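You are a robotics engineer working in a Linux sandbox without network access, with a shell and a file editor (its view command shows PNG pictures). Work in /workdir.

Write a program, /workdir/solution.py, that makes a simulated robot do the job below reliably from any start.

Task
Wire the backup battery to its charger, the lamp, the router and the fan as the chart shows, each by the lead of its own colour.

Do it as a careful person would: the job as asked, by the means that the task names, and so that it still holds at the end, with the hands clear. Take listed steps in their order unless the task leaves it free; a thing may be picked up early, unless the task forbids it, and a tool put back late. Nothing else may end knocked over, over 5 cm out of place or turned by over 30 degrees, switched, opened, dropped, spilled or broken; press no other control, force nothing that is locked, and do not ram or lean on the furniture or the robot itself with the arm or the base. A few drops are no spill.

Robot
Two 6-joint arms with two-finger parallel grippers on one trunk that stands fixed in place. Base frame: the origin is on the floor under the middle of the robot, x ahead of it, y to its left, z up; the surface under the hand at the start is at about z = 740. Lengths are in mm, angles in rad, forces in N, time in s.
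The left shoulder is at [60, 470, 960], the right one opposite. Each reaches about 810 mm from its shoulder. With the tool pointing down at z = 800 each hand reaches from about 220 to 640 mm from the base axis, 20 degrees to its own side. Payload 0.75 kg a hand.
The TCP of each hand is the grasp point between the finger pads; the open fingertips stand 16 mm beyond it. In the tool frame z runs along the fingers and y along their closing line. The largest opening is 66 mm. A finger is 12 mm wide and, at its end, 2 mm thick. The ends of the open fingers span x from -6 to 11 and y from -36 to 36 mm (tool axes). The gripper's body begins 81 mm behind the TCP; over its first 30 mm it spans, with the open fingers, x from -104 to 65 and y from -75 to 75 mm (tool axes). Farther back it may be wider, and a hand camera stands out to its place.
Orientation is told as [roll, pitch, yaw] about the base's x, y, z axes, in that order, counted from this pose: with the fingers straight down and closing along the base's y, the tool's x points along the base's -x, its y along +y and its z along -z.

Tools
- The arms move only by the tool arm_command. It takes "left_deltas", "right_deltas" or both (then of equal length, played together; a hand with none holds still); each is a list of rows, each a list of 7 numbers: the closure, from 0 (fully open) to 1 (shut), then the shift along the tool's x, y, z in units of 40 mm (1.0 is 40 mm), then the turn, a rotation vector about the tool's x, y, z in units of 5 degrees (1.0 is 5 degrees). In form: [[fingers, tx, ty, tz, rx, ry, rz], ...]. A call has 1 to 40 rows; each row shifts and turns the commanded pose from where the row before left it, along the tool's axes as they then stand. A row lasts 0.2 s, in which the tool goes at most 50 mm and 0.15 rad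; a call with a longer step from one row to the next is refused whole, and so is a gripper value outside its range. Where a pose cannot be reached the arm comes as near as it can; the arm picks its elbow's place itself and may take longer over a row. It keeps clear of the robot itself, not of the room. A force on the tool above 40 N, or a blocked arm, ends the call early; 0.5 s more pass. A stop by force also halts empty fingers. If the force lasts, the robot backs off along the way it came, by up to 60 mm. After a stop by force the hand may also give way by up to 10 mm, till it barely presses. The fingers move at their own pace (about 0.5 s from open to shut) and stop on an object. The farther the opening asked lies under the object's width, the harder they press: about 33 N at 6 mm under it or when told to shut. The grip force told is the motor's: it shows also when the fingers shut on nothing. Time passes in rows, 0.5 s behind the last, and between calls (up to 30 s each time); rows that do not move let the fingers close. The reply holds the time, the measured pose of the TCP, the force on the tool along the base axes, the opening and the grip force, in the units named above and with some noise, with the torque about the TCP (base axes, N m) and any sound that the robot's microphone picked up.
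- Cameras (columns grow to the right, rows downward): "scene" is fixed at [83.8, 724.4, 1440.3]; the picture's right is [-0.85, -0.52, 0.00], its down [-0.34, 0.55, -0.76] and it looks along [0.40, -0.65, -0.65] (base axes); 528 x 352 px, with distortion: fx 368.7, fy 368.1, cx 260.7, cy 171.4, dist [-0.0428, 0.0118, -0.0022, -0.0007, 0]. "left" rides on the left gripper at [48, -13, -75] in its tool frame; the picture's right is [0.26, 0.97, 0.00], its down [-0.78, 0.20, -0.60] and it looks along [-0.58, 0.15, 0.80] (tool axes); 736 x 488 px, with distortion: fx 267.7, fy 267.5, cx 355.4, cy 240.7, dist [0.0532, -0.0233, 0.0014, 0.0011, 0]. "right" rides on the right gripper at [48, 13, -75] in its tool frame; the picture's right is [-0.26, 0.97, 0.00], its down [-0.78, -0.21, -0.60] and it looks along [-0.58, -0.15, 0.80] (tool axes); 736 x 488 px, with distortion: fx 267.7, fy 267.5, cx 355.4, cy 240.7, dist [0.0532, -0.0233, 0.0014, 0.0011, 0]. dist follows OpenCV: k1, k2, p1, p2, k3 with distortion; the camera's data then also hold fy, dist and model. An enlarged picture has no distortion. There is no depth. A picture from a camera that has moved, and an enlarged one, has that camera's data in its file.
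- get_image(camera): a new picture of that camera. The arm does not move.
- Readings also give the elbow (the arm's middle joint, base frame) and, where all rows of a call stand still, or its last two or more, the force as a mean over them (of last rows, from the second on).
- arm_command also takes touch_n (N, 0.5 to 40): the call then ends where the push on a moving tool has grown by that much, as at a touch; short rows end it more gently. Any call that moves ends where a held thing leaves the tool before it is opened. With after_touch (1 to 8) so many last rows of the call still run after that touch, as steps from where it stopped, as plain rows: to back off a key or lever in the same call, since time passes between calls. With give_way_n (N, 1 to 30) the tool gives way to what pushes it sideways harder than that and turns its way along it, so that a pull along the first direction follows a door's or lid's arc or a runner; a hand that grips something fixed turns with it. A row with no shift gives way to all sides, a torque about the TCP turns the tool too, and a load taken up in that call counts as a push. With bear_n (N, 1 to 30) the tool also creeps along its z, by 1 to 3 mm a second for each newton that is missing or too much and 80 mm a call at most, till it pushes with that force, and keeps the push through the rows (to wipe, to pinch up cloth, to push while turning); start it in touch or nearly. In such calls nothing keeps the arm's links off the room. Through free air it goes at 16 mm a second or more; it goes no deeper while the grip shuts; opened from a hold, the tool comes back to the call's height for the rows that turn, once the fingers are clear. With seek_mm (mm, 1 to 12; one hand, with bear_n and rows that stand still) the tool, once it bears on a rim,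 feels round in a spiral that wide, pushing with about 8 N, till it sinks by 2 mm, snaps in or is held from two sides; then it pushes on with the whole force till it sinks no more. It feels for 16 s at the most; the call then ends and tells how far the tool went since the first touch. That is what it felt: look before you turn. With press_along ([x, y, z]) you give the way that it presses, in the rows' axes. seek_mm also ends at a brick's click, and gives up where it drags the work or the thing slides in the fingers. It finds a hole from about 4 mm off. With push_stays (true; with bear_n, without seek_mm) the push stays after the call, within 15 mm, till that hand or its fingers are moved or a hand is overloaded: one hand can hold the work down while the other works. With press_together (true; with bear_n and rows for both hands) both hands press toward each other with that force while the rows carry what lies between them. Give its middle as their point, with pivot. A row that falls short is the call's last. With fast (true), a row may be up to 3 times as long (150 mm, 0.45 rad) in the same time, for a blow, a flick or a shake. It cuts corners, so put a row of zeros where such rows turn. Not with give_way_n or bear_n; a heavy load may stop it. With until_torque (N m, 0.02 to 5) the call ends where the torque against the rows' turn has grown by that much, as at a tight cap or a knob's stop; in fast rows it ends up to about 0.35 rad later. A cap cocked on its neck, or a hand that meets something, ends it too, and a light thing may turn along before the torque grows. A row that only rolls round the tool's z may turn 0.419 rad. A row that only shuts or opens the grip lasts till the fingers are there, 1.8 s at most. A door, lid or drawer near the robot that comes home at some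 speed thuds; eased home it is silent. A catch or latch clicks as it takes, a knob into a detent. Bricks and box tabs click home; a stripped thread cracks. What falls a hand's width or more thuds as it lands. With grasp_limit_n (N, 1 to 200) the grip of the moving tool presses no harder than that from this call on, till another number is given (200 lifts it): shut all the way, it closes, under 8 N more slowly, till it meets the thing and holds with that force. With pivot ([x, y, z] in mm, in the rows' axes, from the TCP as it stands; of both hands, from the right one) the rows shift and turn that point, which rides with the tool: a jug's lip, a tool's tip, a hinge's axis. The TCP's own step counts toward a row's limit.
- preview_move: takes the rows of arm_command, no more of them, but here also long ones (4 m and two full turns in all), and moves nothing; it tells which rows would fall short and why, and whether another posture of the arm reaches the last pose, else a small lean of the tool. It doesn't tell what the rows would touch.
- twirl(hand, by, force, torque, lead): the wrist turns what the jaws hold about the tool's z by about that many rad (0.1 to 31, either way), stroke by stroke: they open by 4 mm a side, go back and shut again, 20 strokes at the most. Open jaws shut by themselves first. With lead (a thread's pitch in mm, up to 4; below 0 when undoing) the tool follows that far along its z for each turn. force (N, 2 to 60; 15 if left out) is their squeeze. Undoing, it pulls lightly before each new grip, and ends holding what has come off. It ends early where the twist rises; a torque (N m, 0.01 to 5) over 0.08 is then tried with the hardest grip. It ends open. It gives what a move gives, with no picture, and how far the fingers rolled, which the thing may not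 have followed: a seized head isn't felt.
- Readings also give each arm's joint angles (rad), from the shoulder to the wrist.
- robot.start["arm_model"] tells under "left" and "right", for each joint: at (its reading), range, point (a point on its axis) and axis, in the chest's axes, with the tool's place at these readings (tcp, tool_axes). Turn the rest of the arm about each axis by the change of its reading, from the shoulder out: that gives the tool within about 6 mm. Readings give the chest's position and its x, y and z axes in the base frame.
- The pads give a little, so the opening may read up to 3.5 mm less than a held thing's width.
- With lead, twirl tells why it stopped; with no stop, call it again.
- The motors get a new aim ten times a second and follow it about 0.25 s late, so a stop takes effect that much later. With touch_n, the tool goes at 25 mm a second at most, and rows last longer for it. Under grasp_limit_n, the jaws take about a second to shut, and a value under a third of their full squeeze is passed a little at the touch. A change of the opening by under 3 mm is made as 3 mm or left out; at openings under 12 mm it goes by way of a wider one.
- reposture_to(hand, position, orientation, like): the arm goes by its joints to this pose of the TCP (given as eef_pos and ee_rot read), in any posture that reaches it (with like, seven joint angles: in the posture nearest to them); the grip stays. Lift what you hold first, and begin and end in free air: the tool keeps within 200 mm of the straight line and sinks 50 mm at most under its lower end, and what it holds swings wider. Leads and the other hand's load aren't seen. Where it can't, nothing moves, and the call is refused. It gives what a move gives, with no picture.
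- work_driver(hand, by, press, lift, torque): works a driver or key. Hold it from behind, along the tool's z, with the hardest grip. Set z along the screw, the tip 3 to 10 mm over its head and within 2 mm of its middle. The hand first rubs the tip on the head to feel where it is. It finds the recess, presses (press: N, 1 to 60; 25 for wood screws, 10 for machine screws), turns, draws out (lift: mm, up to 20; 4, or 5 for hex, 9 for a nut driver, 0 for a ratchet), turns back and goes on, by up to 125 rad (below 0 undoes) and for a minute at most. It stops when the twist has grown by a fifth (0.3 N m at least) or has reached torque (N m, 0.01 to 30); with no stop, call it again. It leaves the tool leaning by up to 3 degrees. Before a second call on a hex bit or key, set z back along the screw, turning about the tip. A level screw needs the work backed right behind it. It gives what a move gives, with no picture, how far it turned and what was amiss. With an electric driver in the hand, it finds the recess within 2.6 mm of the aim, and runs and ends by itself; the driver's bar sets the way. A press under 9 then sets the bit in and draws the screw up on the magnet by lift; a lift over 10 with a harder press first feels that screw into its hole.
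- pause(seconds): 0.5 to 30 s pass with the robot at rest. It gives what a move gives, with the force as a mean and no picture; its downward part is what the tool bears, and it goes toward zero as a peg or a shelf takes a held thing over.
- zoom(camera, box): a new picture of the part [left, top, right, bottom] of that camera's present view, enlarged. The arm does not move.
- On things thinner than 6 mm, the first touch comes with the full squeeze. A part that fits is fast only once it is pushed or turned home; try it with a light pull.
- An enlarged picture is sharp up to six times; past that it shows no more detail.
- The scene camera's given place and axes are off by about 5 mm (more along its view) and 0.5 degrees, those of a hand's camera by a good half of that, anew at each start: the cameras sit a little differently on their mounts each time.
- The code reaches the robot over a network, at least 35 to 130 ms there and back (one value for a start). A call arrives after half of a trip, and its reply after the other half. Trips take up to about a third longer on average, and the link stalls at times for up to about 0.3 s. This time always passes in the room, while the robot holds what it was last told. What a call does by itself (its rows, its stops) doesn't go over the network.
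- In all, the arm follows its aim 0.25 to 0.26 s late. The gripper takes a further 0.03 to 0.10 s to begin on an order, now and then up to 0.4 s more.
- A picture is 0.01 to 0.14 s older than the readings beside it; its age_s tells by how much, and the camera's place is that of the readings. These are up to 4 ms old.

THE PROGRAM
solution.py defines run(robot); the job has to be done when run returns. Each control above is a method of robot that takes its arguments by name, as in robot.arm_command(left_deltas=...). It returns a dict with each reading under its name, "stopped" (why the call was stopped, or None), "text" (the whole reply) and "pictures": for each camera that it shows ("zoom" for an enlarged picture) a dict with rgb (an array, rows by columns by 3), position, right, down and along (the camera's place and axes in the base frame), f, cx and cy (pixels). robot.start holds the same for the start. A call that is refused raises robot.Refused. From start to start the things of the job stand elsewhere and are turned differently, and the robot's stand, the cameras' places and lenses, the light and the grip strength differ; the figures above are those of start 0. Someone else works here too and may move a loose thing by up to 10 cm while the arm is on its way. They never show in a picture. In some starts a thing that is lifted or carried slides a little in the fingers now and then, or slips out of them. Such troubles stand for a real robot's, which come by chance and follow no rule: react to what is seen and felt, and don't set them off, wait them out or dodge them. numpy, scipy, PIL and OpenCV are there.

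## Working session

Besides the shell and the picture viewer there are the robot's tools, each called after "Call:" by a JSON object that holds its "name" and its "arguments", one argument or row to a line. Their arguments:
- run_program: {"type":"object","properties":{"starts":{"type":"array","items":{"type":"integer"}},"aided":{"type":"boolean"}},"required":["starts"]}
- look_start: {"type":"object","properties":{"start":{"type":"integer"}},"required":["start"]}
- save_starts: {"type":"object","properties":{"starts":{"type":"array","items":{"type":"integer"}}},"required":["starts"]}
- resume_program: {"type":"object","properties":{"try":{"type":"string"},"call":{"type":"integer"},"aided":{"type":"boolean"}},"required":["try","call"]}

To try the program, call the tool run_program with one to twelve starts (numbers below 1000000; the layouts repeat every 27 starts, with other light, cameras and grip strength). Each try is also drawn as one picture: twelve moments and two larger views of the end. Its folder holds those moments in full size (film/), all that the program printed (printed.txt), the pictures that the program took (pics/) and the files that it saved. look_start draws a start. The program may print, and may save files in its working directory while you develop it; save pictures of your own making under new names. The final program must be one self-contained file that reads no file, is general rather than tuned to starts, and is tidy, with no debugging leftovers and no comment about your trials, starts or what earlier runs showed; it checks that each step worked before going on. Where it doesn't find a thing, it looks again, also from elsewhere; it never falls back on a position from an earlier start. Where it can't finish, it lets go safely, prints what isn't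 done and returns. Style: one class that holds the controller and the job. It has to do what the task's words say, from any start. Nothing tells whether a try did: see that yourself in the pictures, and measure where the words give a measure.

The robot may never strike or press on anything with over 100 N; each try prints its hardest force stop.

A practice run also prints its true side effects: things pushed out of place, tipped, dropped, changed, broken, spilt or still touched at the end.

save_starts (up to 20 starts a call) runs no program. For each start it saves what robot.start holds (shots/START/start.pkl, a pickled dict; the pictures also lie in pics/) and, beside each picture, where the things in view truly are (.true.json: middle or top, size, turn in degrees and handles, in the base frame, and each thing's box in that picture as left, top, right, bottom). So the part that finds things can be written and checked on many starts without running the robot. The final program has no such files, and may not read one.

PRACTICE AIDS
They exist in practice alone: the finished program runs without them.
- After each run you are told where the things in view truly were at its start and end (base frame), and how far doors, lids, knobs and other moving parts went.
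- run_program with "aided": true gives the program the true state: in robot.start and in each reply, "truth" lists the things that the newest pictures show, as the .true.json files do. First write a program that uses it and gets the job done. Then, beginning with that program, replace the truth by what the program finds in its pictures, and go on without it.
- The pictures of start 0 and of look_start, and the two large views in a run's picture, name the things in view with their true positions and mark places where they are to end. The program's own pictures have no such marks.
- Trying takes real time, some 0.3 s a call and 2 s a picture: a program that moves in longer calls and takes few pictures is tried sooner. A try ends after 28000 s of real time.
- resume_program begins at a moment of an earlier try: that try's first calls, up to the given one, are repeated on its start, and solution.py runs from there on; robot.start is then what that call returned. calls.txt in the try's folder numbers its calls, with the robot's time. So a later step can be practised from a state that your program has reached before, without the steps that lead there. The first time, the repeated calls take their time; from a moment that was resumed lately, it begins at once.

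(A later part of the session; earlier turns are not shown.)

```bash
cd /workdir && wc -l src/* && cat build.sh && cat src/a_head.py && cat src/c_body.py
```

```text
  130 src/a_head.py
  374 src/b_vision.py
  137 src/c_body.py
  232 src/d_class.py
   61 src/dev.py
  510 src/e_job.py
   20 src/t1.py
   25 src/t2.py
   34 src/t3.py
   14 src/t4.py
   16 src/t5.py
   18 src/t6.py
 1571 total
#!/bin/bash
# usage: build.sh [tail]
cd /workdir
cat src/a_head.py src/b_vision.py src/c_body.py src/d_class.py src/e_job.py > solution.py
[ $# = 0 ] && sed -i '/^ *log(/d' solution.py
for t in "$@"; do cat src/$t.py >> solution.py; done
python -m py_compile solution.py && wc -l solution.py
"""Wires the backup battery to its charger, the lamp, the router and the fan.

The hands' cameras find the socket rings and, from them, the board and the arms' own errors.
Each plug is then taken from the table, measured in the fingers, steered onto its socket by
sight and pushed till it snaps home. A plug that lies awkwardly is first drawn into the open by
its cord. At the end every socket is checked by sight.

Lengths are in mm, angles in rad, forces in N.
"""
from contextlib import contextmanager, suppress
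from itertools import product
from types import SimpleNamespace as NS

import cv2
import numpy as np
from scipy.ndimage import gaussian_filter1d
from scipy.optimize import least_squares
from scipy.spatial.transform import Rotation

UP = np.array([0.0, 0.0, 1.0])
FINGERS_DOWN = np.diag([-1.0, 1.0, -1.0])
JOINTS = [0, 1, 3, 4, 5, 6]
SIDE = {"left": 1, "right": -1}
TABLE = 740.0
LEVER = 200.0  # a turn counts as the shift that it makes at this distance
# How far each joint's aim has to lead it to turn it backward and forward.
FRICTION_LAG = np.array([[-4, -40, -14, -6, -6, -6], [4, -3, 5, 6, 6, 6]]) / 1000
STIFFNESS = np.array([160, 240, 320, 57, 90, 40]) * 1000.0  # N mm a rad
# How far the joints' readings and a camera's mount (turn, shift) are usually off.
OFFSET_SPREAD = np.radians([1.5, 1.0, 1.0, 4.0, 3.0, 2.0])
MOUNT_SPREAD = np.array([0.01, 0.01, 0.01, 3.0, 3.0, 3.0])
# The left hand's views of the board, mirrored for the right: distance, y, height, yaw, lean, roll.
SURVEY = [(165, 250, 140, 0, 0.8, 0), (145, 110, 120, 0, 0.85, 0), (145, 110, 70, 0, 0.5, 0),
          (125, 200, 70, 0, 0.5, -0.25), (125, 290, 70, 0.15, 0.5, 0), (125, 380, 70, 0, 0.45, -0.4),
          (145, 330, 160, -0.3, 0.9, 0), (165, 250, 160, 0, 0.15, 0)]

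# The sockets from left to right: name, place along the board, colour of the face, the chart's lead for it.
SOCKETS = [("charger", 348.0, "red", "red"), ("lamp", 209.5, "yellow", "yellow"),
           ("battery CHARGE", 78.0, "black", "red"), ("battery LAMP", 26.0, "black", "yellow"),
           ("battery ROUTER", -26.0, "black", "white"), ("battery FAN", -78.0, "black", "blue"),
           ("router", -211.5, "white", "white"), ("fan", -349.0, "blue", "blue")]
LEADS = ("red", "yellow", "white", "blue")
CROSSED = ("yellow", "blue")  # the leads whose way to the battery an earlier lead crosses
ALONG = np.array([s[1] for s in SOCKETS])
SOCKET_HEIGHT, RING, HOLE = 42.0, 9.1, 3.25
# Corners of what stands on the board, from the middle of the sockets' row: the devices, the board,
# the lamp's shade and stem, the router's aerials, the fan's cage, and the chart behind them.
OBSTACLES = np.array([[(0, -400, -42), (120, 400, 45)], [(-5, -420, -45), (130, 420, -28)],
                      [(-10, 173, 130), (62, 246, 178)], [(20, 200, 0), (70, 220, 170)],
                      [(58, -260, 0), (75, -163, 150)], [(25, -411, 45), (95, -287, 170)],
                      [(150, -400, -42), (400, 400, 260)]], float)
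STAND = np.array([(-500, -900, 0), (176, 900, 845)], float)  # where the robot keeps its hands out, in the base frame
HANGING = np.array([(-75, -6, -45), (0, 6, 6)], float)  # a plug in a socket, its cord's stiff start, and all below
# Corners of the hand's parts in the tool frame: a shut finger's tip, shank and bulge; rail, housing and camera.
FINGER_PARTS = [[(-6, 0, 4), (11, 3, 16)], [(-10, 0, -20), (16, 12, -10)], [(-22, 0, -81), (28, 26, -35)]]
PALM_PARTS = [[(-45, -75, -111), (30, 75, -81)], [(-104, -24, -160), (40, 24, -92)], [(35, -35, -95), (68, 35, -60)]]

# A plug: a pin, a round body, and a boot that tapers to the cord.
PIN, BODY, BOOT = 10.0, 30.0, 10.0
BODY_R, BOOT_R, BOOT_END_R, CORD_R, BEVEL = 6.43, 4.46, 2.97, 2.25, 0.75
# Points of its outline: part (body, boot, front rim, rear rim, boot's end), side, place on the part.
OUTLINE = np.array([(part, side, t) for side in (1, -1) for part, places in enumerate(
    [(0.04, 0.96, 20), (0.1, 0.92, 8), (0.05, 0.9, 10), (0.15, 1.1, 8), (0.15, 0.8, 4)]) for t in np.linspace(*places)])
# The mix of red, green and blue that sets each lead off best.
TINT = {"red": (1.0, -1.0, 0.0), "yellow": (0.7, 0.3, -1.0), "blue": (-0.3, -0.7, 1.0), "white": (1.0, 0.0, 0.0)}

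GRIP_PLACE = 17.0  # from the body's front to the middle of the finger pads
BOOT_GRIP = (39.5, 13.0)  # the same with the pads against the body's rear, and how far the fingertips reach under it
HOME_GAP = (2.1, 3.5)  # the gap that a picture shows between a socket and a plug that is home: usually, and at most
PLUG_WIDTH = (10.0, 13.5)  # what the opening may read with a plug's body in the fingers
BODY_PUSH, BOOT_PUSH = (12.0, 32.0), (16.0, 44.0)  # the hardest push before the pin is in the hole, and after
WIDEST, OPEN, NARROW, SHUT = 66.0, 30.0, 24.0, 0.0  # openings: OPEN on the way to a plug, NARROW to a cord
LIFT, STANDOFF = 60.0, 65.0  # how high a plug is carried, and how far from the socket its body arrives


# Geometry

def unit(v):
    return v / np.maximum(np.linalg.norm(v, axis=-1, keepdims=True), 1e-9)


def turn(vector):
    """Rotation matrix of a rotation vector."""
    return cv2.Rodrigues(np.asarray(vector, float))[0]


def turn_of(matrix):
    """Rotation vectors of rotation matrices."""
    return Rotation.from_matrix(matrix.reshape(-1, 3, 3)).as_rotvec().reshape(matrix.shape[:-1])


def heading(yaw, rise=0.0):
    return np.array([np.cos(yaw) * np.cos(rise), np.sin(yaw) * np.cos(rise), np.sin(rise)])


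def yaw_of(v):
    return np.arctan2(v[1], v[0])


def attitude(yaw, lean, roll=0.0):
    """Tool axes with the fingertips leaning ahead along yaw, rolled about that direction."""
    return turn([0, 0, yaw]) @ turn([roll, 0, 0]) @ turn([0, -lean, 0]) @ FINGERS_DOWN


def sockets_of(colour):
    return [number for number, socket in enumerate(SOCKETS) if socket[3] == colour]


def middle_of(plug):
    return plug.front - plug.axis * BODY / 2


def distance_to(box, points):
    """How near each cloud of points comes to a box."""
    return np.linalg.norm(points - np.clip(points, *box), axis=-1).min(-1)


def filling(boxes):
    """Points that fill some boxes."""
    return np.concatenate([list(product(*[np.linspace(a, b, int((b - a) / 16) + 2) for a, b in zip(*box)]))
                           for box in boxes])


def spokes(normal, count):
    """Unit vectors round a normal."""
    first = unit(np.cross(UP, normal))
    a = np.arange(count)[:, None] * 2 * np.pi / count
    return np.cos(a) * first + np.sin(a) * np.cross(normal, first)




# Arms and grips

def make_arm(start, hand):
    """An arm's geometry, and what is known of its state and its errors."""
    model, chest = start["arm_model"][hand], np.array(start["chest position"])
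    arm = NS(hand=hand, side=SIDE[hand], at=np.array(model["at"])[JOINTS], range=np.array(model["range"])[JOINTS],
             point=np.array(model["point"])[JOINTS] + chest, axis=unit(np.array(model["axis"])[JOINTS]),
             tcp=model["tcp"] + chest, tool=turn(turn_of(np.transpose(model["tool_axes"]))),
             offsets=np.zeros(6), mount=np.zeros(6), midline=0.0, lag=FRICTION_LAG.copy(), jaws=WIDEST)
    arm.q = read_joints(arm, start)
    arm.aim = at_rest(arm)
    tool, picture = forward(arm, arm.q), start["pictures"][hand]
    arm.eye = tool.R.T @ (picture["position"] - tool.p)
    arm.eye_axes = turn(turn_of(tool.R.T @ np.transpose([picture[k] for k in ("right", "down", "along")])))
    arm.lens = NS(f=picture["f"], c=np.array([picture["cx"], picture["cy"]]), size=picture["rgb"].shape[1::-1])
    return arm


def at_rest(arm):
    """The aim with which the joints stay where they are and push nowhere."""
    return arm.q + arm.lag.mean(0)


def forward(arm, q):
    """Place, axes and Jacobian of the tool, for one set of joint angles or many."""
    axes, shift = np.tile(np.eye(3), q.shape[:-1] + (1, 1)), 0.0
    points, ways = [], []
    for i in range(6):
        angle, cross = (q[..., i] - arm.at[i])[..., None, None], np.cross(np.eye(3), arm.axis[i])
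        points.append(axes @ arm.point[i] + shift)
        ways.append(axes @ arm.axis[i])
        axes = axes @ (np.eye(3) + np.sin(angle) * cross + (1 - np.cos(angle)) * (cross @ cross))
        shift = points[-1] - axes @ arm.point[i]
    p = axes @ arm.tcp + shift
    jacobian = np.concatenate([np.cross(ways, p - points), np.multiply(ways, LEVER)], -1)
    return NS(p=p, R=axes @ arm.tool, J=np.moveaxis(jacobian, 0, -1))


def pose_error(tool, p, R):
    """The shift and the turn from the tool to a pose."""
    return np.concatenate([p - tool.p, LEVER * turn_of(R @ tool.R.swapaxes(-1, -2))], -1)


def damped(jacobian, error, damping):
    """The joints' step that takes out an error, by damped least squares."""
    back = jacobian.swapaxes(-1, -2)
    return np.linalg.solve(back @ jacobian + damping ** 2 * np.eye(back.shape[-2]), back @ error[..., None])[..., 0]


def inverse(arm, p, R, q):
    """Joint angles near q that put the tool at a pose (one or many), and how far they miss it."""
    for _ in range(40):
        tool = forward(arm, q)
        error = pose_error(tool, p, R)
        step = damped(tool.J, error, 6.0)
        q = q + step / np.maximum(1, np.abs(step).max(-1, keepdims=True) / 0.3)
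        if np.abs(step).max() < 1e-5:
            break
    return q, np.linalg.norm(error, axis=-1)


def read_joints(arm, reply):
    """The joint readings, refined by the finer reading of the tool's pose."""
    q = np.array(reply[arm.hand + "_joint angles"])[JOINTS]
    axes = Rotation.from_euler("xyz", reply[arm.hand + "_ee_rot"]).as_matrix() @ FINGERS_DOWN
    tool = forward(arm, q)
    return q + damped(tool.J, pose_error(tool, np.array(reply[arm.hand + "_eef_pos"]), axes), 120.0)


def placed(arm, q, places):
    """The joint angles that bring the TCP to these places while the wrist keeps its own."""
    q = q.copy()
    for _ in range(5):
        tool = forward(arm, q)
        q[..., :3] += damped(tool.J[..., :3, :3], places - tool.p, 20.0)
    return q


def joint_path(arm, start, goal, stride, bulge=(0, 0, 0)):
    """Joint angles that take the TCP along a line, or an arch, while the wrist's joints turn evenly."""
    first, last = forward(arm, np.array([start, goal])).p
    length = np.linalg.norm(last - first) + 2 * np.linalg.norm(bulge)
    count = int(max(length, 200 * np.abs(goal - start).max()) / stride) + 1
    share = np.arange(1, count + 1)[:, None] / count
    places = first + share * (last - first) + (1 - (2 * share - 1) ** 4) * bulge
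    return placed(arm, start + share * (goal - start), places)


def eased(start, goal):
    """Aims that slow down towards the goal, so that no joint is carried past it."""
    shares = (0.45, 0.75, 0.92, 1) if np.abs(goal - start)[:3].max() > 0.012 else (0.65, 1)
    return [start + share * (goal - start) for share in shares]


def postures(arm, p, R):
    """For many poses: the true joint angles with the wrist bent either way, and how awkward they are."""
    seed = np.tile([0.0, 0.4, 1.7, 0.0, 0.9, 0.0], (len(p), 1))
    seed[:, 0] = arm.axis[0, 2] * yaw_of((p - arm.point[1]).T)
    q, miss = inverse(arm, p, R, seed)
    q = (np.array([q, q * [1, 1, 1, 1, -1, 1] + [0, 0, 0, np.pi, 0, np.pi]]) + np.pi) % (2 * np.pi) - np.pi
    q, miss = inverse(arm, p, R, np.where(q[:1, :, 4:5] > 0, q, q[::-1]))
    read = q - arm.offsets
    room = np.minimum(read - arm.range[:, 0], arm.range[:, 1] - read).min(-1)
    bend = np.minimum(np.sign(q[..., 4]) * read[..., 4], np.abs(q[..., 4]))
    return q, (unease(room, 0.12, 0.5) + unease(bend, 0.16, 0.4) + unease(np.minimum(q, read)[..., 2], 0.35, 0.9)
               + np.where(miss < 0.5, 0, np.inf))


def unease(value, least, ample):
    """A cost that is nothing where a value is ample, and endless under the least that will do."""
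    return np.where(value < least, np.inf, 4 * (np.maximum(ample - value, 0) / (ample - least)) ** 2)


def usual_hold(lean, behind=GRIP_PLACE, depth=BODY_R):
    """Front and axis in the tool frame of a level plug that was taken with this lean."""
    axis = np.array([-np.cos(lean), 0.0, np.sin(lean)])
    pads = np.array([2.5, 0.0, 16 - (depth - 8.5 * np.sin(lean)) / np.cos(lean)])
    return NS(front=pads + behind * axis, axis=axis)


def plug_axes(axis):
    """Axes of a held plug in the tool frame: ahead, left, up."""
    up = unit(np.cross(axis, [0.0, 1.0, 0.0]))
    return np.column_stack([axis, np.cross(up, axis), up])


def carrying(hold, front, yaw, roll=0.0):
    """The tool's pose that puts a held plug's front at a place, level and pointing along yaw."""
    R = turn(UP * yaw) @ turn([roll, 0, 0]) @ plug_axes(hold.axis).T
    return front - R @ hold.front, R


def taking(plug, lean, skew):
    """The tool's pose for taking a plug, which the fingers turn by skew as they shut."""
    return carrying(usual_hold(lean, 0), plug.front - plug.axis * GRIP_PLACE, yaw_of(plug.axis) + skew)
```

```bash
cd /workdir && cat src/d_class.py
```

```text
class Wiring:
    """Controls both arms and does the job. A step that does not work raises RuntimeError."""

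    def __init__(self, robot):
        self.robot = robot
        self.troubles = (RuntimeError, robot.Refused)
        self.reply = robot.start
        self.arms = [make_arm(robot.start, hand) for hand in SIDE]
        self.sightings = []
        self.board = None  # the middle of the sockets' row, and its yaw
        self.shifts = np.zeros((len(SOCKETS), 3))  # how far each socket is off that row
        self.filled = set()  # the sockets that hold a plug
        self.home = set()  # those whose plug is all the way in
        self.tried = []  # the plans carried out so far
        self.hauled = []  # the places at which cords were taken
        self.setbacks = 0

    # Moving

    def note(self, reply):
        self.reply = reply
        for arm in self.arms:
            arm.q = read_joints(arm, reply)

    @staticmethod
    def tool(arm):
        """Where the tool truly is."""
        return forward(arm, arm.q + arm.offsets)

    def send(self, arm, aims, rest=1, **options):
        """Plays joint aims as rows, with some still rows behind them. Tells whether they all ran."""
        poses = forward(arm, np.vstack([arm.aim, *aims]))
        closure, rows = 1 - arm.jaws / WIDEST, []
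        for p, R, next_p, next_R in zip(poses.p, poses.R, poses.p[1:], poses.R[1:]):
            spin = turn_of(R.T @ next_R)
            count = int(max(np.linalg.norm(next_p - p) / 45, np.linalg.norm(spin) / 0.14)) + 1
            rows += [np.r_[closure, (next_p - p) @ R @ turn(spin * i / count) / count / 40,
                           np.degrees(spin) / count / 5].tolist() for i in range(count)]
        rows += [[closure] + [0.0] * 6] * rest
        for first in range(0, len(rows), 40):
            self.note(self.robot.arm_command(**{arm.hand + "_deltas": rows[first:first + 40]}, **options))
            if self.reply["stopped"]:
                for each in self.arms:
                    each.aim = at_rest(each)
                return False
            if "out of reach" in self.reply["text"]:
                break
        followed = "out of reach" not in self.reply["text"] and np.abs(aims[-1] - arm.q).max() < 0.3
        arm.aim = aims[-1] if followed else at_rest(arm)
        return followed

    def follow(self, arm, path, free=True):
        """Runs through true joint angles, leading each joint by its friction, which is learnt in free air."""
        before, last, slack, way = arm.q, arm.q, arm.aim - arm.q, np.zeros(6)
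        aims = []
        for q in path - arm.offsets:
            way = np.where(np.abs(q - last) > 1e-5, np.sign(q - last), way)
            slack = np.select([way < 0, way > 0], arm.lag, slack)
            aims += [q + slack] if aims else eased(arm.aim, q + slack)
            last = q
        if aims and not self.send(arm, aims):
            raise RuntimeError(self.reply["stopped"] or "the arm did not follow")
        if free:
            trust = np.where(np.abs(last - before) < 0.05, 0.5, 0.25)
            arm.lag += trust * np.where([way < 0, way > 0], 1, 0.6) * np.clip(arm.aim - arm.q - slack, -0.02, 0.02)

    def shift(self, arm, p, R, stride=10.0, free=True):
        """A short straight move."""
        start = arm.q + arm.offsets
        self.follow(arm, joint_path(arm, start, inverse(arm, p, R, start)[0], stride), free)

    def grip(self, arm, jaws):
        arm.jaws = jaws
        self.send(arm, [arm.aim], rest=3)

    def clearance(self, p, R, jaws):
        """For many poses: the hand's distance from the stand, the table, the board's things and their plugs.

        The fingertips may come four times as near as the rest, and down to the table.
        """
        def placed_parts(finger_parts, other_parts):
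            finger = filling(finger_parts) + [0, jaws / 2, 0]
            return p[:, None] + np.vstack([finger, finger * [1, -1, 1], *other_parts]) @ R.swapaxes(1, 2)

        def from_board(points):
            points = (points - self.board[:3]) @ turn(UP * self.board[3])
            boxes = [*OBSTACLES, *(HANGING + [0, ALONG[k], 0] for k in self.filled)]
            return np.min([distance_to(box, points) for box in boxes], axis=0)

        tips, hand = placed_parts(FINGER_PARTS[:1], []), placed_parts(FINGER_PARTS[1:], [filling(PALM_PARTS)])
        room = np.minimum(distance_to(STAND, hand), hand[..., 2].min(1) - TABLE - BODY_R)
        return room if self.board is None else np.min([room, from_board(hand), 4 * from_board(tips)], axis=0)

    def route(self, arm, goal):
        """A path to true joint angles, round what stands in the way."""
        start = arm.q + arm.offsets
        routes = []
        for back, up in ((0, 0), (40, 0), (0, 40), (80, 20), (40, 80), (120, 120)):
            path = joint_path(arm, start, goal, 25.0, (-back, 0, up))
            tools = forward(arm, np.vstack([start, path]))
            room = self.clearance(tools.p, tools.R, max(arm.jaws, 2 * BODY_R))
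            routes.append((min(room.min(), 20) + np.minimum(room, 20).mean() - (back + up) / 50, path))
        return max(routes, key=lambda route: route[0])[1]

    def travel(self, arm, goal):
        """A long move. Rows may stick where the wrist is straight, so that stretch goes by the joints."""
        side = np.sign(goal[4] - arm.offsets[4])
        for _ in range(5):
            path = self.route(arm, goal)
            if arm.q[4] * side > 0:
                return self.follow(arm, path)
            bend = (path[:, 4] - arm.offsets[4]) * side
            self.follow(arm, path[bend < -0.2])
            beyond = path[min((bend < 0.2).sum(), len(path) - 1)] - arm.offsets
            pose = forward(arm, beyond)
            try:
                self.note(self.robot.reposture_to(
                    hand=arm.hand, position=pose.p.tolist(), like=np.insert(beyond, 2, 0).tolist(),
                    orientation=Rotation.from_matrix(pose.R @ FINGERS_DOWN).as_euler("xyz").tolist()))
                arm.aim = at_rest(arm) if self.reply["stopped"] else inverse(arm, pose.p, pose.R, arm.q)[0]
            except self.robot.Refused:
                log('>> refused', arm.q, beyond)
                self.cross_by_rows(arm, side)
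        raise RuntimeError("the wrist cannot be turned over")

    def cross_by_rows(self, arm, side):
        """Bends the wrist over to its other side, with the TCP kept in place."""
        start = arm.q + arm.offsets
        goal = placed(arm, np.where(np.arange(6) == 4, 0.22 * side + arm.offsets, start), self.tool(arm).p + UP * 15)
        self.send(arm, joint_path(arm, start, goal, 25.0) + (arm.aim - start))

    def go(self, arm, p, R):
        """Travels to a pose in the handiest posture. Tells whether there is one."""
        q, cost = postures(arm, np.array([p], float), R[None])
        cost = cost[:, 0] + np.abs(q[:, 0] - arm.q).sum(1)
        if cost.min() < np.inf:
            self.travel(arm, q[cost.argmin(), 0])
        return cost.min() < np.inf

    # Seeing

    @staticmethod
    def eye(arm, q, offsets, mount):
        """Place and axes of a hand's camera."""
        tool = forward(arm, q + offsets)
        return NS(p=tool.p + tool.R @ (arm.eye + mount[3:]), R=tool.R @ turn(mount[:3]) @ arm.eye_axes)

    def look(self, arm, at=None, times=1.0):
        """A picture from a hand's camera without distortion: whole, or enlarged round a point."""
        if at is None:
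            picture = self.robot.get_image(camera=arm.hand)["pictures"][arm.hand]
        else:
            half = np.array(arm.lens.size) / times / 2
            middle = project(NS(**vars(self.eye(arm, arm.q, arm.offsets, arm.mount)), **vars(arm.lens)), at)
            middle = np.clip(middle, half, arm.lens.size - half)
            box = [round(v) for v in (*(middle - half), *(middle + half))]
            picture = self.robot.zoom(camera=arm.hand, box=box)["pictures"]["zoom"]
        rgb, f, cx, cy = (picture[k] for k in ("rgb", "f", "cx", "cy"))
        if "dist" in picture:
            lenses = [np.array([[f, 0, cx], [0, fy, cy], [0, 0, 1.0]]) for fy in (picture["fy"], f)]
            maps = cv2.initUndistortRectifyMap(lenses[0], np.array(picture["dist"], float), None, lenses[1],
                                               rgb.shape[1::-1], cv2.CV_32FC1)
            rgb = cv2.remap(rgb, *maps, cv2.INTER_CUBIC)
        return NS(rgb=rgb.astype(np.float32), f=f, c=np.array([cx, cy]),
                  **vars(self.eye(arm, arm.q, arm.offsets, arm.mount)))

    def socket(self, number):
        """Mouth of a socket, and the way into it."""
        return (self.board[:3] + turn(UP * self.board[3]) @ (self.shifts[number] + [0, ALONG[number], 0]),
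                heading(self.board[3]))

    def lying_height(self):
        """The height of the axis of a plug that lies on the table."""
        return self.board[2] - SOCKET_HEIGHT + BODY_R

    def record(self, arm, view, number, ring):
        """Keeps a ring as the camera saw it."""
        self.sightings.append(NS(arm=arm, q=arm.q, number=number, size=ring.size,
                                 centre=(ring.centre - view.p) @ view.R, normal=ring.normal @ view.R))
        if self.board is None:
            self.board = np.append(ring.centre - [0, ALONG[number], 0], 0.0)

    def calibrate(self):
        """Fits the board's place, the joints' offsets and the cameras' mounts to all rings seen."""
        groups = [NS(index=i, **{k: np.array([vars(s)[k] for s in self.sightings if s.arm is arm])
                                 for k in ("q", "number", "size", "centre", "normal")})
                  for i, arm in enumerate(self.arms)]
        spread = np.r_[np.tile(np.r_[OFFSET_SPREAD, MOUNT_SPREAD], 2), np.tile([2.0, 2.0, 0.3], len(SOCKETS))]

        def unpack(x):
            return x[:4], x[4:28].reshape(2, 2, 6), x[28:].reshape(-1, 3)

        def misfit(x):
            board, errors, shifts = unpack(x)
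            mouths = board[:3] + (shifts + np.outer(ALONG, [0, 1, 0])) @ turn(UP * board[3]).T
            parts = [x[4:] / spread, [(board[2] - TABLE - SOCKET_HEIGHT) / 1.0]]
            for g in groups:
                if len(g.q):
                    eye = self.eye(self.arms[g.index], g.q, *errors[g.index])
                    rays, normals = (np.einsum("nij,nj->ni", eye.R, v) for v in (g.centre, g.normal))
                    distance, size = np.linalg.norm(rays, axis=1, keepdims=True), g.size[:, None]
                    miss = eye.p + rays - mouths[g.number]
                    deep = (miss * rays / distance).sum(1, keepdims=True)
                    parts += [(miss - deep * rays / distance) / (0.3 + distance / 600),
                              deep / (0.5 + 0.2 * distance / size),
                              np.cross(normals, heading(board[3])) / (0.005 + 0.4 / size)]
            return np.concatenate([np.ravel(part) for part in parts])

        x = np.r_[self.board, np.ravel([(arm.offsets, arm.mount) for arm in self.arms]), self.shifts.ravel()]
        fit = least_squares(misfit, x, loss="soft_l1", x_scale="jac", max_nfev=25, ftol=1e-4)
        self.board, errors, self.shifts = unpack(fit.x)
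        for arm, error in zip(self.arms, errors):
            arm.offsets, arm.mount = error

    def park(self, arm):
        self.go(arm, [350, 330 * arm.side, 1000], attitude(0, 0.25))

    def survey(self, arm, aside):
        """Looks at the sockets from many postures."""
        for back, y, z, yaw, lean, roll in SURVEY:
            spot = [(520 if self.board is None else self.board[0]) - back, y * arm.side + aside, TABLE + z]
            if self.board is not None:
                spot[0] -= (spot[1] - self.board[1]) * np.tan(self.board[3])
            if not self.go(arm, spot, attitude(yaw * arm.side, lean, roll * arm.side)):
                continue
            view = self.look(arm)
            for number, ring in name_rings(find_rings(view)):
                self.record(arm, view, number, ring)
            if self.sightings:
                self.calibrate()
```

```bash
cd /workdir && sed -n 1,260p src/e_job.py
```

```text
    def loose_plugs(self, view, colour, low, high):
        """The plugs that lie in front of the board, without those in its sockets."""
        seated = [unit(mouth - inward * BODY / 2 - view.p) for mouth, inward in map(self.socket, self.filled)]
        return [plug for plug in find_plugs(view, colour, low, high)
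                if (middle_of(plug) - self.board[:3]) @ heading(self.board[3]) < -5
                and all(np.linalg.norm(np.cross(middle_of(plug) - view.p, ray)) > 12 for ray in seated)]

    def search(self, colour, count, y):
        """Looks over the table, beginning near y, till it has seen so many loose plugs of a colour."""
        found = []
        for side_y, (x, lean) in sorted(product((350, 140, -140, -350), ((400, 0.1), (310, -0.1), (440, 0.25))),
                                        key=lambda spot: abs(spot[0] - y)):
            arm = self.use(self.arms[side_y < 0])
            if self.go(arm, self.elsewhere() + [x, side_y, TABLE + 200], attitude(0, lean)):
                for plug in self.loose_plugs(self.look(arm), colour, (160, side_y - 280), (660, side_y + 280)):
                    if plug.match > 0.7 and all(np.linalg.norm(middle_of(plug) - middle_of(p)) > 12 for p in found):
                        found.append(plug)
            if len(found) >= count:
                break
        return sorted(found, key=lambda plug: -plug.match)

    def elsewhere(self):
        """A shift of the viewpoint that changes with each setback."""
        return np.array([0, (0, 45, -45)[self.setbacks % 3], 0])

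    def use(self, arm):
        """Gets the other arm out of this one's way."""
        for other in self.arms:
            if other is not arm and np.linalg.norm(self.tool(other).p - [350, 330 * other.side, 1000]) > 50:
                self.park(other)
        return arm

    # Planning

    def rate(self, arm, poses, jaws=2 * BODY_R):
        """Joint angles and cost of each of some poses, for either bend of the wrist."""
        p, R = map(np.array, zip(*poses))
        q, cost = postures(arm, p, R)
        return q, cost + unease(self.clearance(p, R, jaws), 2, 16)

    def rate_descent(self, arm, poses, jaws):
        """Joint angles over each of some poses, and the cost of coming down from there."""
        q, cost = self.rate(arm, [(p + UP * up, R) for up in (LIFT, 0) for p, R in poses], jaws)
        high, low = np.split(q, 2, 1)
        return high, sum(np.split(cost, 2, 1)) / 2 + unease(-np.abs(high - low).max(2), -1.2, -0.4)

    def plan_entry(self, arm, hold, number, start, jaws=2 * BODY_R):
        """The best roll about the plug for pushing it into a socket, coming from the joint angles start."""
        mouth, inward = self.socket(number)
        rolls = np.linspace(-0.8, 0.8, 17)
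        q, cost = self.rate(arm, [carrying(hold, front, self.board[3], roll) for front in
                                  (mouth - inward * STANDOFF + UP * 22, mouth + inward * 2) for roll in rolls], jaws)
        (far, near), cost = np.split(q, 2, 1), sum(np.split(cost, 2, 1)) / 2 + (rolls / 0.6) ** 2
        twist = np.abs((far - start)[..., 3] + (far - start)[..., 5])
        cost += 0.1 * np.abs(far - start).sum(2) + unease(-twist, -7, -2)
        cost += unease(-np.abs(far - near).max(2), -1, -0.3)
        best = np.unravel_index(cost.argmin(), cost.shape)
        return NS(arm=arm, hold=hold, cost=cost[best], q=far[best], roll=rolls[best[1]])

    def plan_pick(self, arm, plug, number):
        """The ways in which an arm can take a plug, each with its cost up to the socket."""
        to_board = np.sign(self.board[3] - yaw_of(plug.axis))
        grips = np.array(list(product(np.linspace(-0.35, 0.65, 11), to_board * np.array([0, 0.25, 0.5]))))
        high, cost = self.rate_descent(arm, [taking(plug, *grip) for grip in grips], OPEN)
        cost = cost + ((grips[:, 0] - 0.5) / 0.25) ** 2 + 10 * np.abs(grips[:, 1])
        for bend, i in np.argwhere(cost < cost.min() + 6):
            entry = self.plan_entry(arm, usual_hold(grips[i, 0]), number, high[bend, i])
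            yield NS(arm=arm, plug=plug, number=number, lean=grips[i, 0], skew=grips[i, 1], q=high[bend, i],
                     cost=cost[bend, i] + min(entry.cost, 15))

    def hindrance(self, plug, number):
        """The cost of other leads that lie across a plug, or that its cord would hook on the way to a socket."""
        if landing(plug.crossings) is None:
            return 60
        along = (plug.front - self.board[:3]) @ heading(self.board[3] + np.pi / 2)
        between = sum((ALONG[k] - along) * (ALONG[k] - ALONG[number]) < 0 for k in self.filled)
        return 33 if between > 1 and len(plug.crossings) else np.sum(np.abs(plug.crossings) < 30) / 3

    def plan_drag(self, plug, number, cord, room):
        """Where to pull the first of some places on a cord, so that its plug trails into the open, facing the board."""
        place, (mouth, inward) = cord[0], self.socket(number)
        ends = place.point - [heading(self.board[3] + angle) * far
                              for angle in np.linspace(-1.4, 1.4, 15) for far in range(30, 141, 20)]
        towards = unit((plug.front - ends) * [1, 1, 0])
        fronts = ends + towards * place.length
        cost = (unease(room(np.linspace(place.point, ends, 12)).min(0), 9, 22)
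                + 2 * unease(room(np.linspace(fronts, fronts - towards * BODY, 4)).min(0), -5, 30)
                + 2 * unease((mouth - fronts) @ inward, 0, 75) + 10 * (1 - towards @ inward)
                + unease(np.sum((plug.front - fronts) * towards, 1), 5, 25) + unease(ends[:, 0] - STAND[1, 0], 75, 130)
                + np.linalg.norm(mouth - fronts, axis=1) / 60)
        for k in self.filled.intersection(sockets_of(plug.colour)):
            # The lead's other end is plugged in, so the cord must not be drawn taut.
            far_end = self.socket(k)[0] - inward * (BODY + BOOT)
            tether = max(np.linalg.norm([place.point, far_end] - bend.point, axis=1).sum() for bend in cord)
            cost += unease(tether - np.linalg.norm(ends - far_end, axis=1), 0, 25)
        best = cost.argmin()
        return NS(end=ends[best], yaw=yaw_of(towards[best]), cost=cost[best] + place.length / 40)

    def plan_haul(self, plug, number, cord, room):
        """The best arm and stroke for pulling a cord: pinched or, where room is short, raked with shut fingers."""
        pinches, rakes = [], []
        for i, place in enumerate(cord):
            drag = self.plan_drag(plug, number, cord[i:], room)
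            for skew, lean in product((0, 0.4, -0.4, np.pi), (0.0, 0.25)):
                yaw, hold = place.yaw + skew, usual_hold(lean, 0)
                swing = np.clip(np.sin(drag.yaw - place.yaw - np.sin(skew)), -0.7, 0.7)
                pinches.append(NS(first=carrying(hold, place.point, yaw),
                                  last=carrying(hold, drag.end + UP * 8, yaw + swing),
                                  cost=drag.cost + 6 * np.sin(skew) ** 2 + 2 * unease(room(place.point), 16, 32)))
            across = heading(place.yaw + np.pi / 2)
            bite = across @ unit(place.point - drag.end)
            behind = place.point + across * np.sign(bite) * 13
            for skew, lean in product((0, 0.4, -0.4), (0.25, 0.5)):
                yaw, hold = self.board[3] + skew, usual_hold(lean, 0)
                rakes.append(NS(first=carrying(hold, behind, yaw), last=carrying(hold, drag.end - UP, yaw),
                                cost=drag.cost + 10 + unease(abs(bite), 0.5, 0.9) + 2 * unease(room(behind), 8, 20)))
        plans = []
        for arm, (jaws, strokes) in product(self.arms, ((NARROW, pinches), (SHUT, rakes))):
            strokes = [stroke for stroke in strokes if stroke.cost < np.inf]
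            if strokes:
                first, cost = self.rate_descent(arm, [stroke.first for stroke in strokes], jaws)
                last, more = self.rate(arm, [stroke.last for stroke in strokes], OPEN)
                cost += more / 2 + unease(-np.abs(last - first).max(2), -2, -1)
                cost += [s.cost + 6 * sum(np.linalg.norm(s.first[0] - p) < 12 for p in self.hauled) for s in strokes]
                plans += [NS(arm=arm, jaws=jaws, q=first[bend, i], first=strokes[i].first, last=strokes[i].last,
                             cost=cost[bend, i]) for bend, i in np.argwhere(cost < np.inf)]
        if not plans:
            raise RuntimeError("its cord lies where no hand can take it")
        return min(plans, key=lambda plan: plan.cost)

    # Handling a plug

    def opening(self, arm):
        return self.reply[arm.hand + "_opening"]

    def hover(self, plan):
        """Stands just over a plug and finds it anew from there."""
        plug, (p, R) = plan.plug, taking(plan.plug, plan.lean, plan.skew)
        self.shift(plan.arm, p + UP * 30, R)
        view = self.look(plan.arm)
        cover = other_leads(colour_masks(view.rgb), plug.colour)
        fresh = lying_plug(view, plug.colour, middle_of(plug), yaw_of(plug.axis), cover)
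        log('hover', fresh and (fresh.front, 'moved', middle_of(fresh) - middle_of(plug), round(fresh.match, 2)))
        if not fresh or fresh.match < 0.6 or fresh.axis @ plug.axis < 0.9:
            raise RuntimeError("the plug is not where it was seen")
        return fresh

    def touch_down(self, arm, p, R):
        """Lowers the open fingers to the table."""
        self.shift(arm, p + UP * 30, R)
        self.shift(arm, p + UP * 5, R, 5, free=False)
        heights = [np.inf, np.inf]
        for up in np.arange(2, -10, -1.5):
            self.shift(arm, p + UP * up, R, 3, free=False)
            heights.append(self.tool(arm).p[2] - p[2])
            if heights[-1] < -0.7 or up < -2 and (heights[-3] - heights[-1] < 0.5 or heights[-1] > 5):
                break
        log('down', np.array(heights[2:]))
        if heights[-1] > 3.5:
            raise RuntimeError("something lies under the fingers")

    def close_on(self, arm, least, most):
        """Shuts the fingers, and checks the width of what they hold."""
        self.relax(arm)
        self.grip(arm, SHUT)
        log('grip', self.opening(arm), self.reply[arm.hand + '_finger_force'])
        if not least < self.opening(arm) < most:
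            self.let_go(arm)
            raise RuntimeError("the fingers missed their grip")

    def pick(self, plan):
        """Takes a plug, keeping clear of any lead that crosses it, and tells how it sits in the fingers."""
        arm, crossed = self.use(plan.arm), plan.plug.crossings
        arm.jaws = OPEN
        self.travel(arm, plan.q)
        plug = self.hover(plan)
        p, R = taking(plug, plan.lean, plan.skew)
        p[2] += self.lying_height() - middle_of(plug)[2]
        ahead, offset = heading(yaw_of(plug.axis)), landing(crossed) or 0
        self.touch_down(arm, p + ahead * offset, R)
        if offset:
            self.shift(arm, p + UP, R, 3, free=False)
            self.shift(arm, p - UP, R, 3, free=False)
        log('cross', crossed[[0, -1]] if len(crossed) else '', -offset, self.tool(arm).p - p, 'skew', plan.skew)
        self.close_on(arm, *PLUG_WIDTH)
        if np.sum(crossed > offset) > 1:
            # Another lead crosses ahead of the fingers: the plug is drawn out from under it.
            p = p - ahead * np.clip(self.clearance((p - ahead * 45)[None], R[None], 2 * BODY_R)[0] + 35, 10, 45)
            self.shift(arm, p + UP * 2, R, 5, free=False)
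        inward = heading(self.board[3])
        self.shift(arm, p + UP * LIFT - inward * max(0, 50 - (self.board[:3] - p) @ inward), R)
        return self.measure(arm, NS(colour=plug.colour, **vars(usual_hold(plan.lean))))

    def measure(self, arm, hold):
        """Finds the plug between the fingers."""
        if self.opening(arm) < PLUG_WIDTH[0]:
            raise RuntimeError("the plug slipped out of the fingers")
        tool, axes = self.tool(arm), plug_axes(hold.axis)
        view = self.look(arm, tool.p + tool.R @ (hold.front - hold.axis * 20), 3.0)
        view.p, view.R = (view.p - tool.p) @ tool.R @ axes, (tool.R @ axes).T @ view.R
        plug = held_plug(view, hold.colour, hold.front @ axes, arm.side)
        log('held', plug and (axes @ plug.front, 'change', plug.front - hold.front @ axes, plug.axis, round(plug.match, 2)))
        if plug is None or plug.match < 0.55:
            raise RuntimeError("the plug cannot be made out in the fingers")
        if share_covered(view, plug) > 0.05:
            raise RuntimeError("another lead is caught in the fingers")
        arm.midline = axes[1] @ plug.front
        return NS(colour=hold.colour, front=axes @ plug.front, axis=axes @ plug.axis)

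    def sight_socket(self, arm, hold, number, roll):
        """Measures a socket's mouth through the gap between the fingers."""
        mouth, inward = self.socket(number)
        p, R = carrying(hold, mouth - inward * 38, self.board[3], roll)
        self.shift(arm, p - R[:, 1] * 9 * arm.side, R, 8)
        ring = fit_ring(self.look(arm, mouth, 4), mouth, inward, 0.01, (3, 2, 1.5, 1, 0.6, 0.4, 0.4), 1.0)
        log('ring', ring and (ring.centre - mouth, round(ring.rim, 2), round(ring.hole, 2)))
        if ring is None or ring.rim + ring.hole < 0.8 or np.linalg.norm(ring.centre - mouth) > 6:
            raise RuntimeError("the socket cannot be made out")
        return ring.centre

    def press_in(self, arm, hold, mouth, roll, limits, overrun):
        """Feeds the plug along the socket's axis till it snaps home.

        limits are the hardest push before and after the pin is in; overrun is how far the hand may go past home.
        """
        yaw, ahead, width = self.board[3], heading(0), self.opening(arm)
        axes = turn(UP * yaw) @ turn(ahead * roll)

        def joints(place):
            return inverse(arm, *carrying(hold, mouth + axes @ place, yaw, roll), arm.q + arm.offsets)[0] - arm.offsets

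        def front():
            tool = self.tool(arm)
            return (tool.p + tool.R @ hold.front - mouth) @ axes

        way = np.tanh((joints(0 * ahead) - joints(-20 * ahead)) / 0.006)
        slack = arm.lag.mean(0) + way * (arm.lag[1] - arm.lag[0]) / 2
        bias = free_bias = np.zeros(3)
        push, stops, home = 0.0, 0, False
        for _ in range(50):
            # A hand that sinks under the push would cock the plug, so it aims a little high.
            rise = UP * (0.3 + 0.04 * min(push, 25))
            place = front() - rise
            step = 3.0 if place[0] < -PIN - 8 else 1.0 if place[0] < -PIN - 1 and np.hypot(*place[1:]) > 0.6 else 2.0
            goal = ahead * (place[0] + step) + rise
            aim = joints(goal + bias) + slack + push * axes[:, 0] @ self.tool(arm).J[:3] / STIFFNESS
            ran = self.send(arm, [aim] if stops else eased(arm.aim, aim))
            log('   ', front(), 'push %.1f' % push, bias, np.array(self.reply[arm.hand + '_wrist_force']))
            if home or self.opening(arm) < width - 1.5:
                break
            home = "heard: snap" in self.reply["text"]
            stops += not ran
            miss, touching = goal - front(), goal[0] > -PIN - 2
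            bias = bias + 0.4 * np.clip(miss, -1.2, 1.2)
            if touching:
                # The hole guides the pin from here on: steering against it would jam it.
                bias = np.clip(bias, free_bias - [0, 0.7, 2], free_bias + [0, 0.7, 4])
                push = max(0.0, push + 1.2 * miss[0] + 3 * (not ran))
            else:
```

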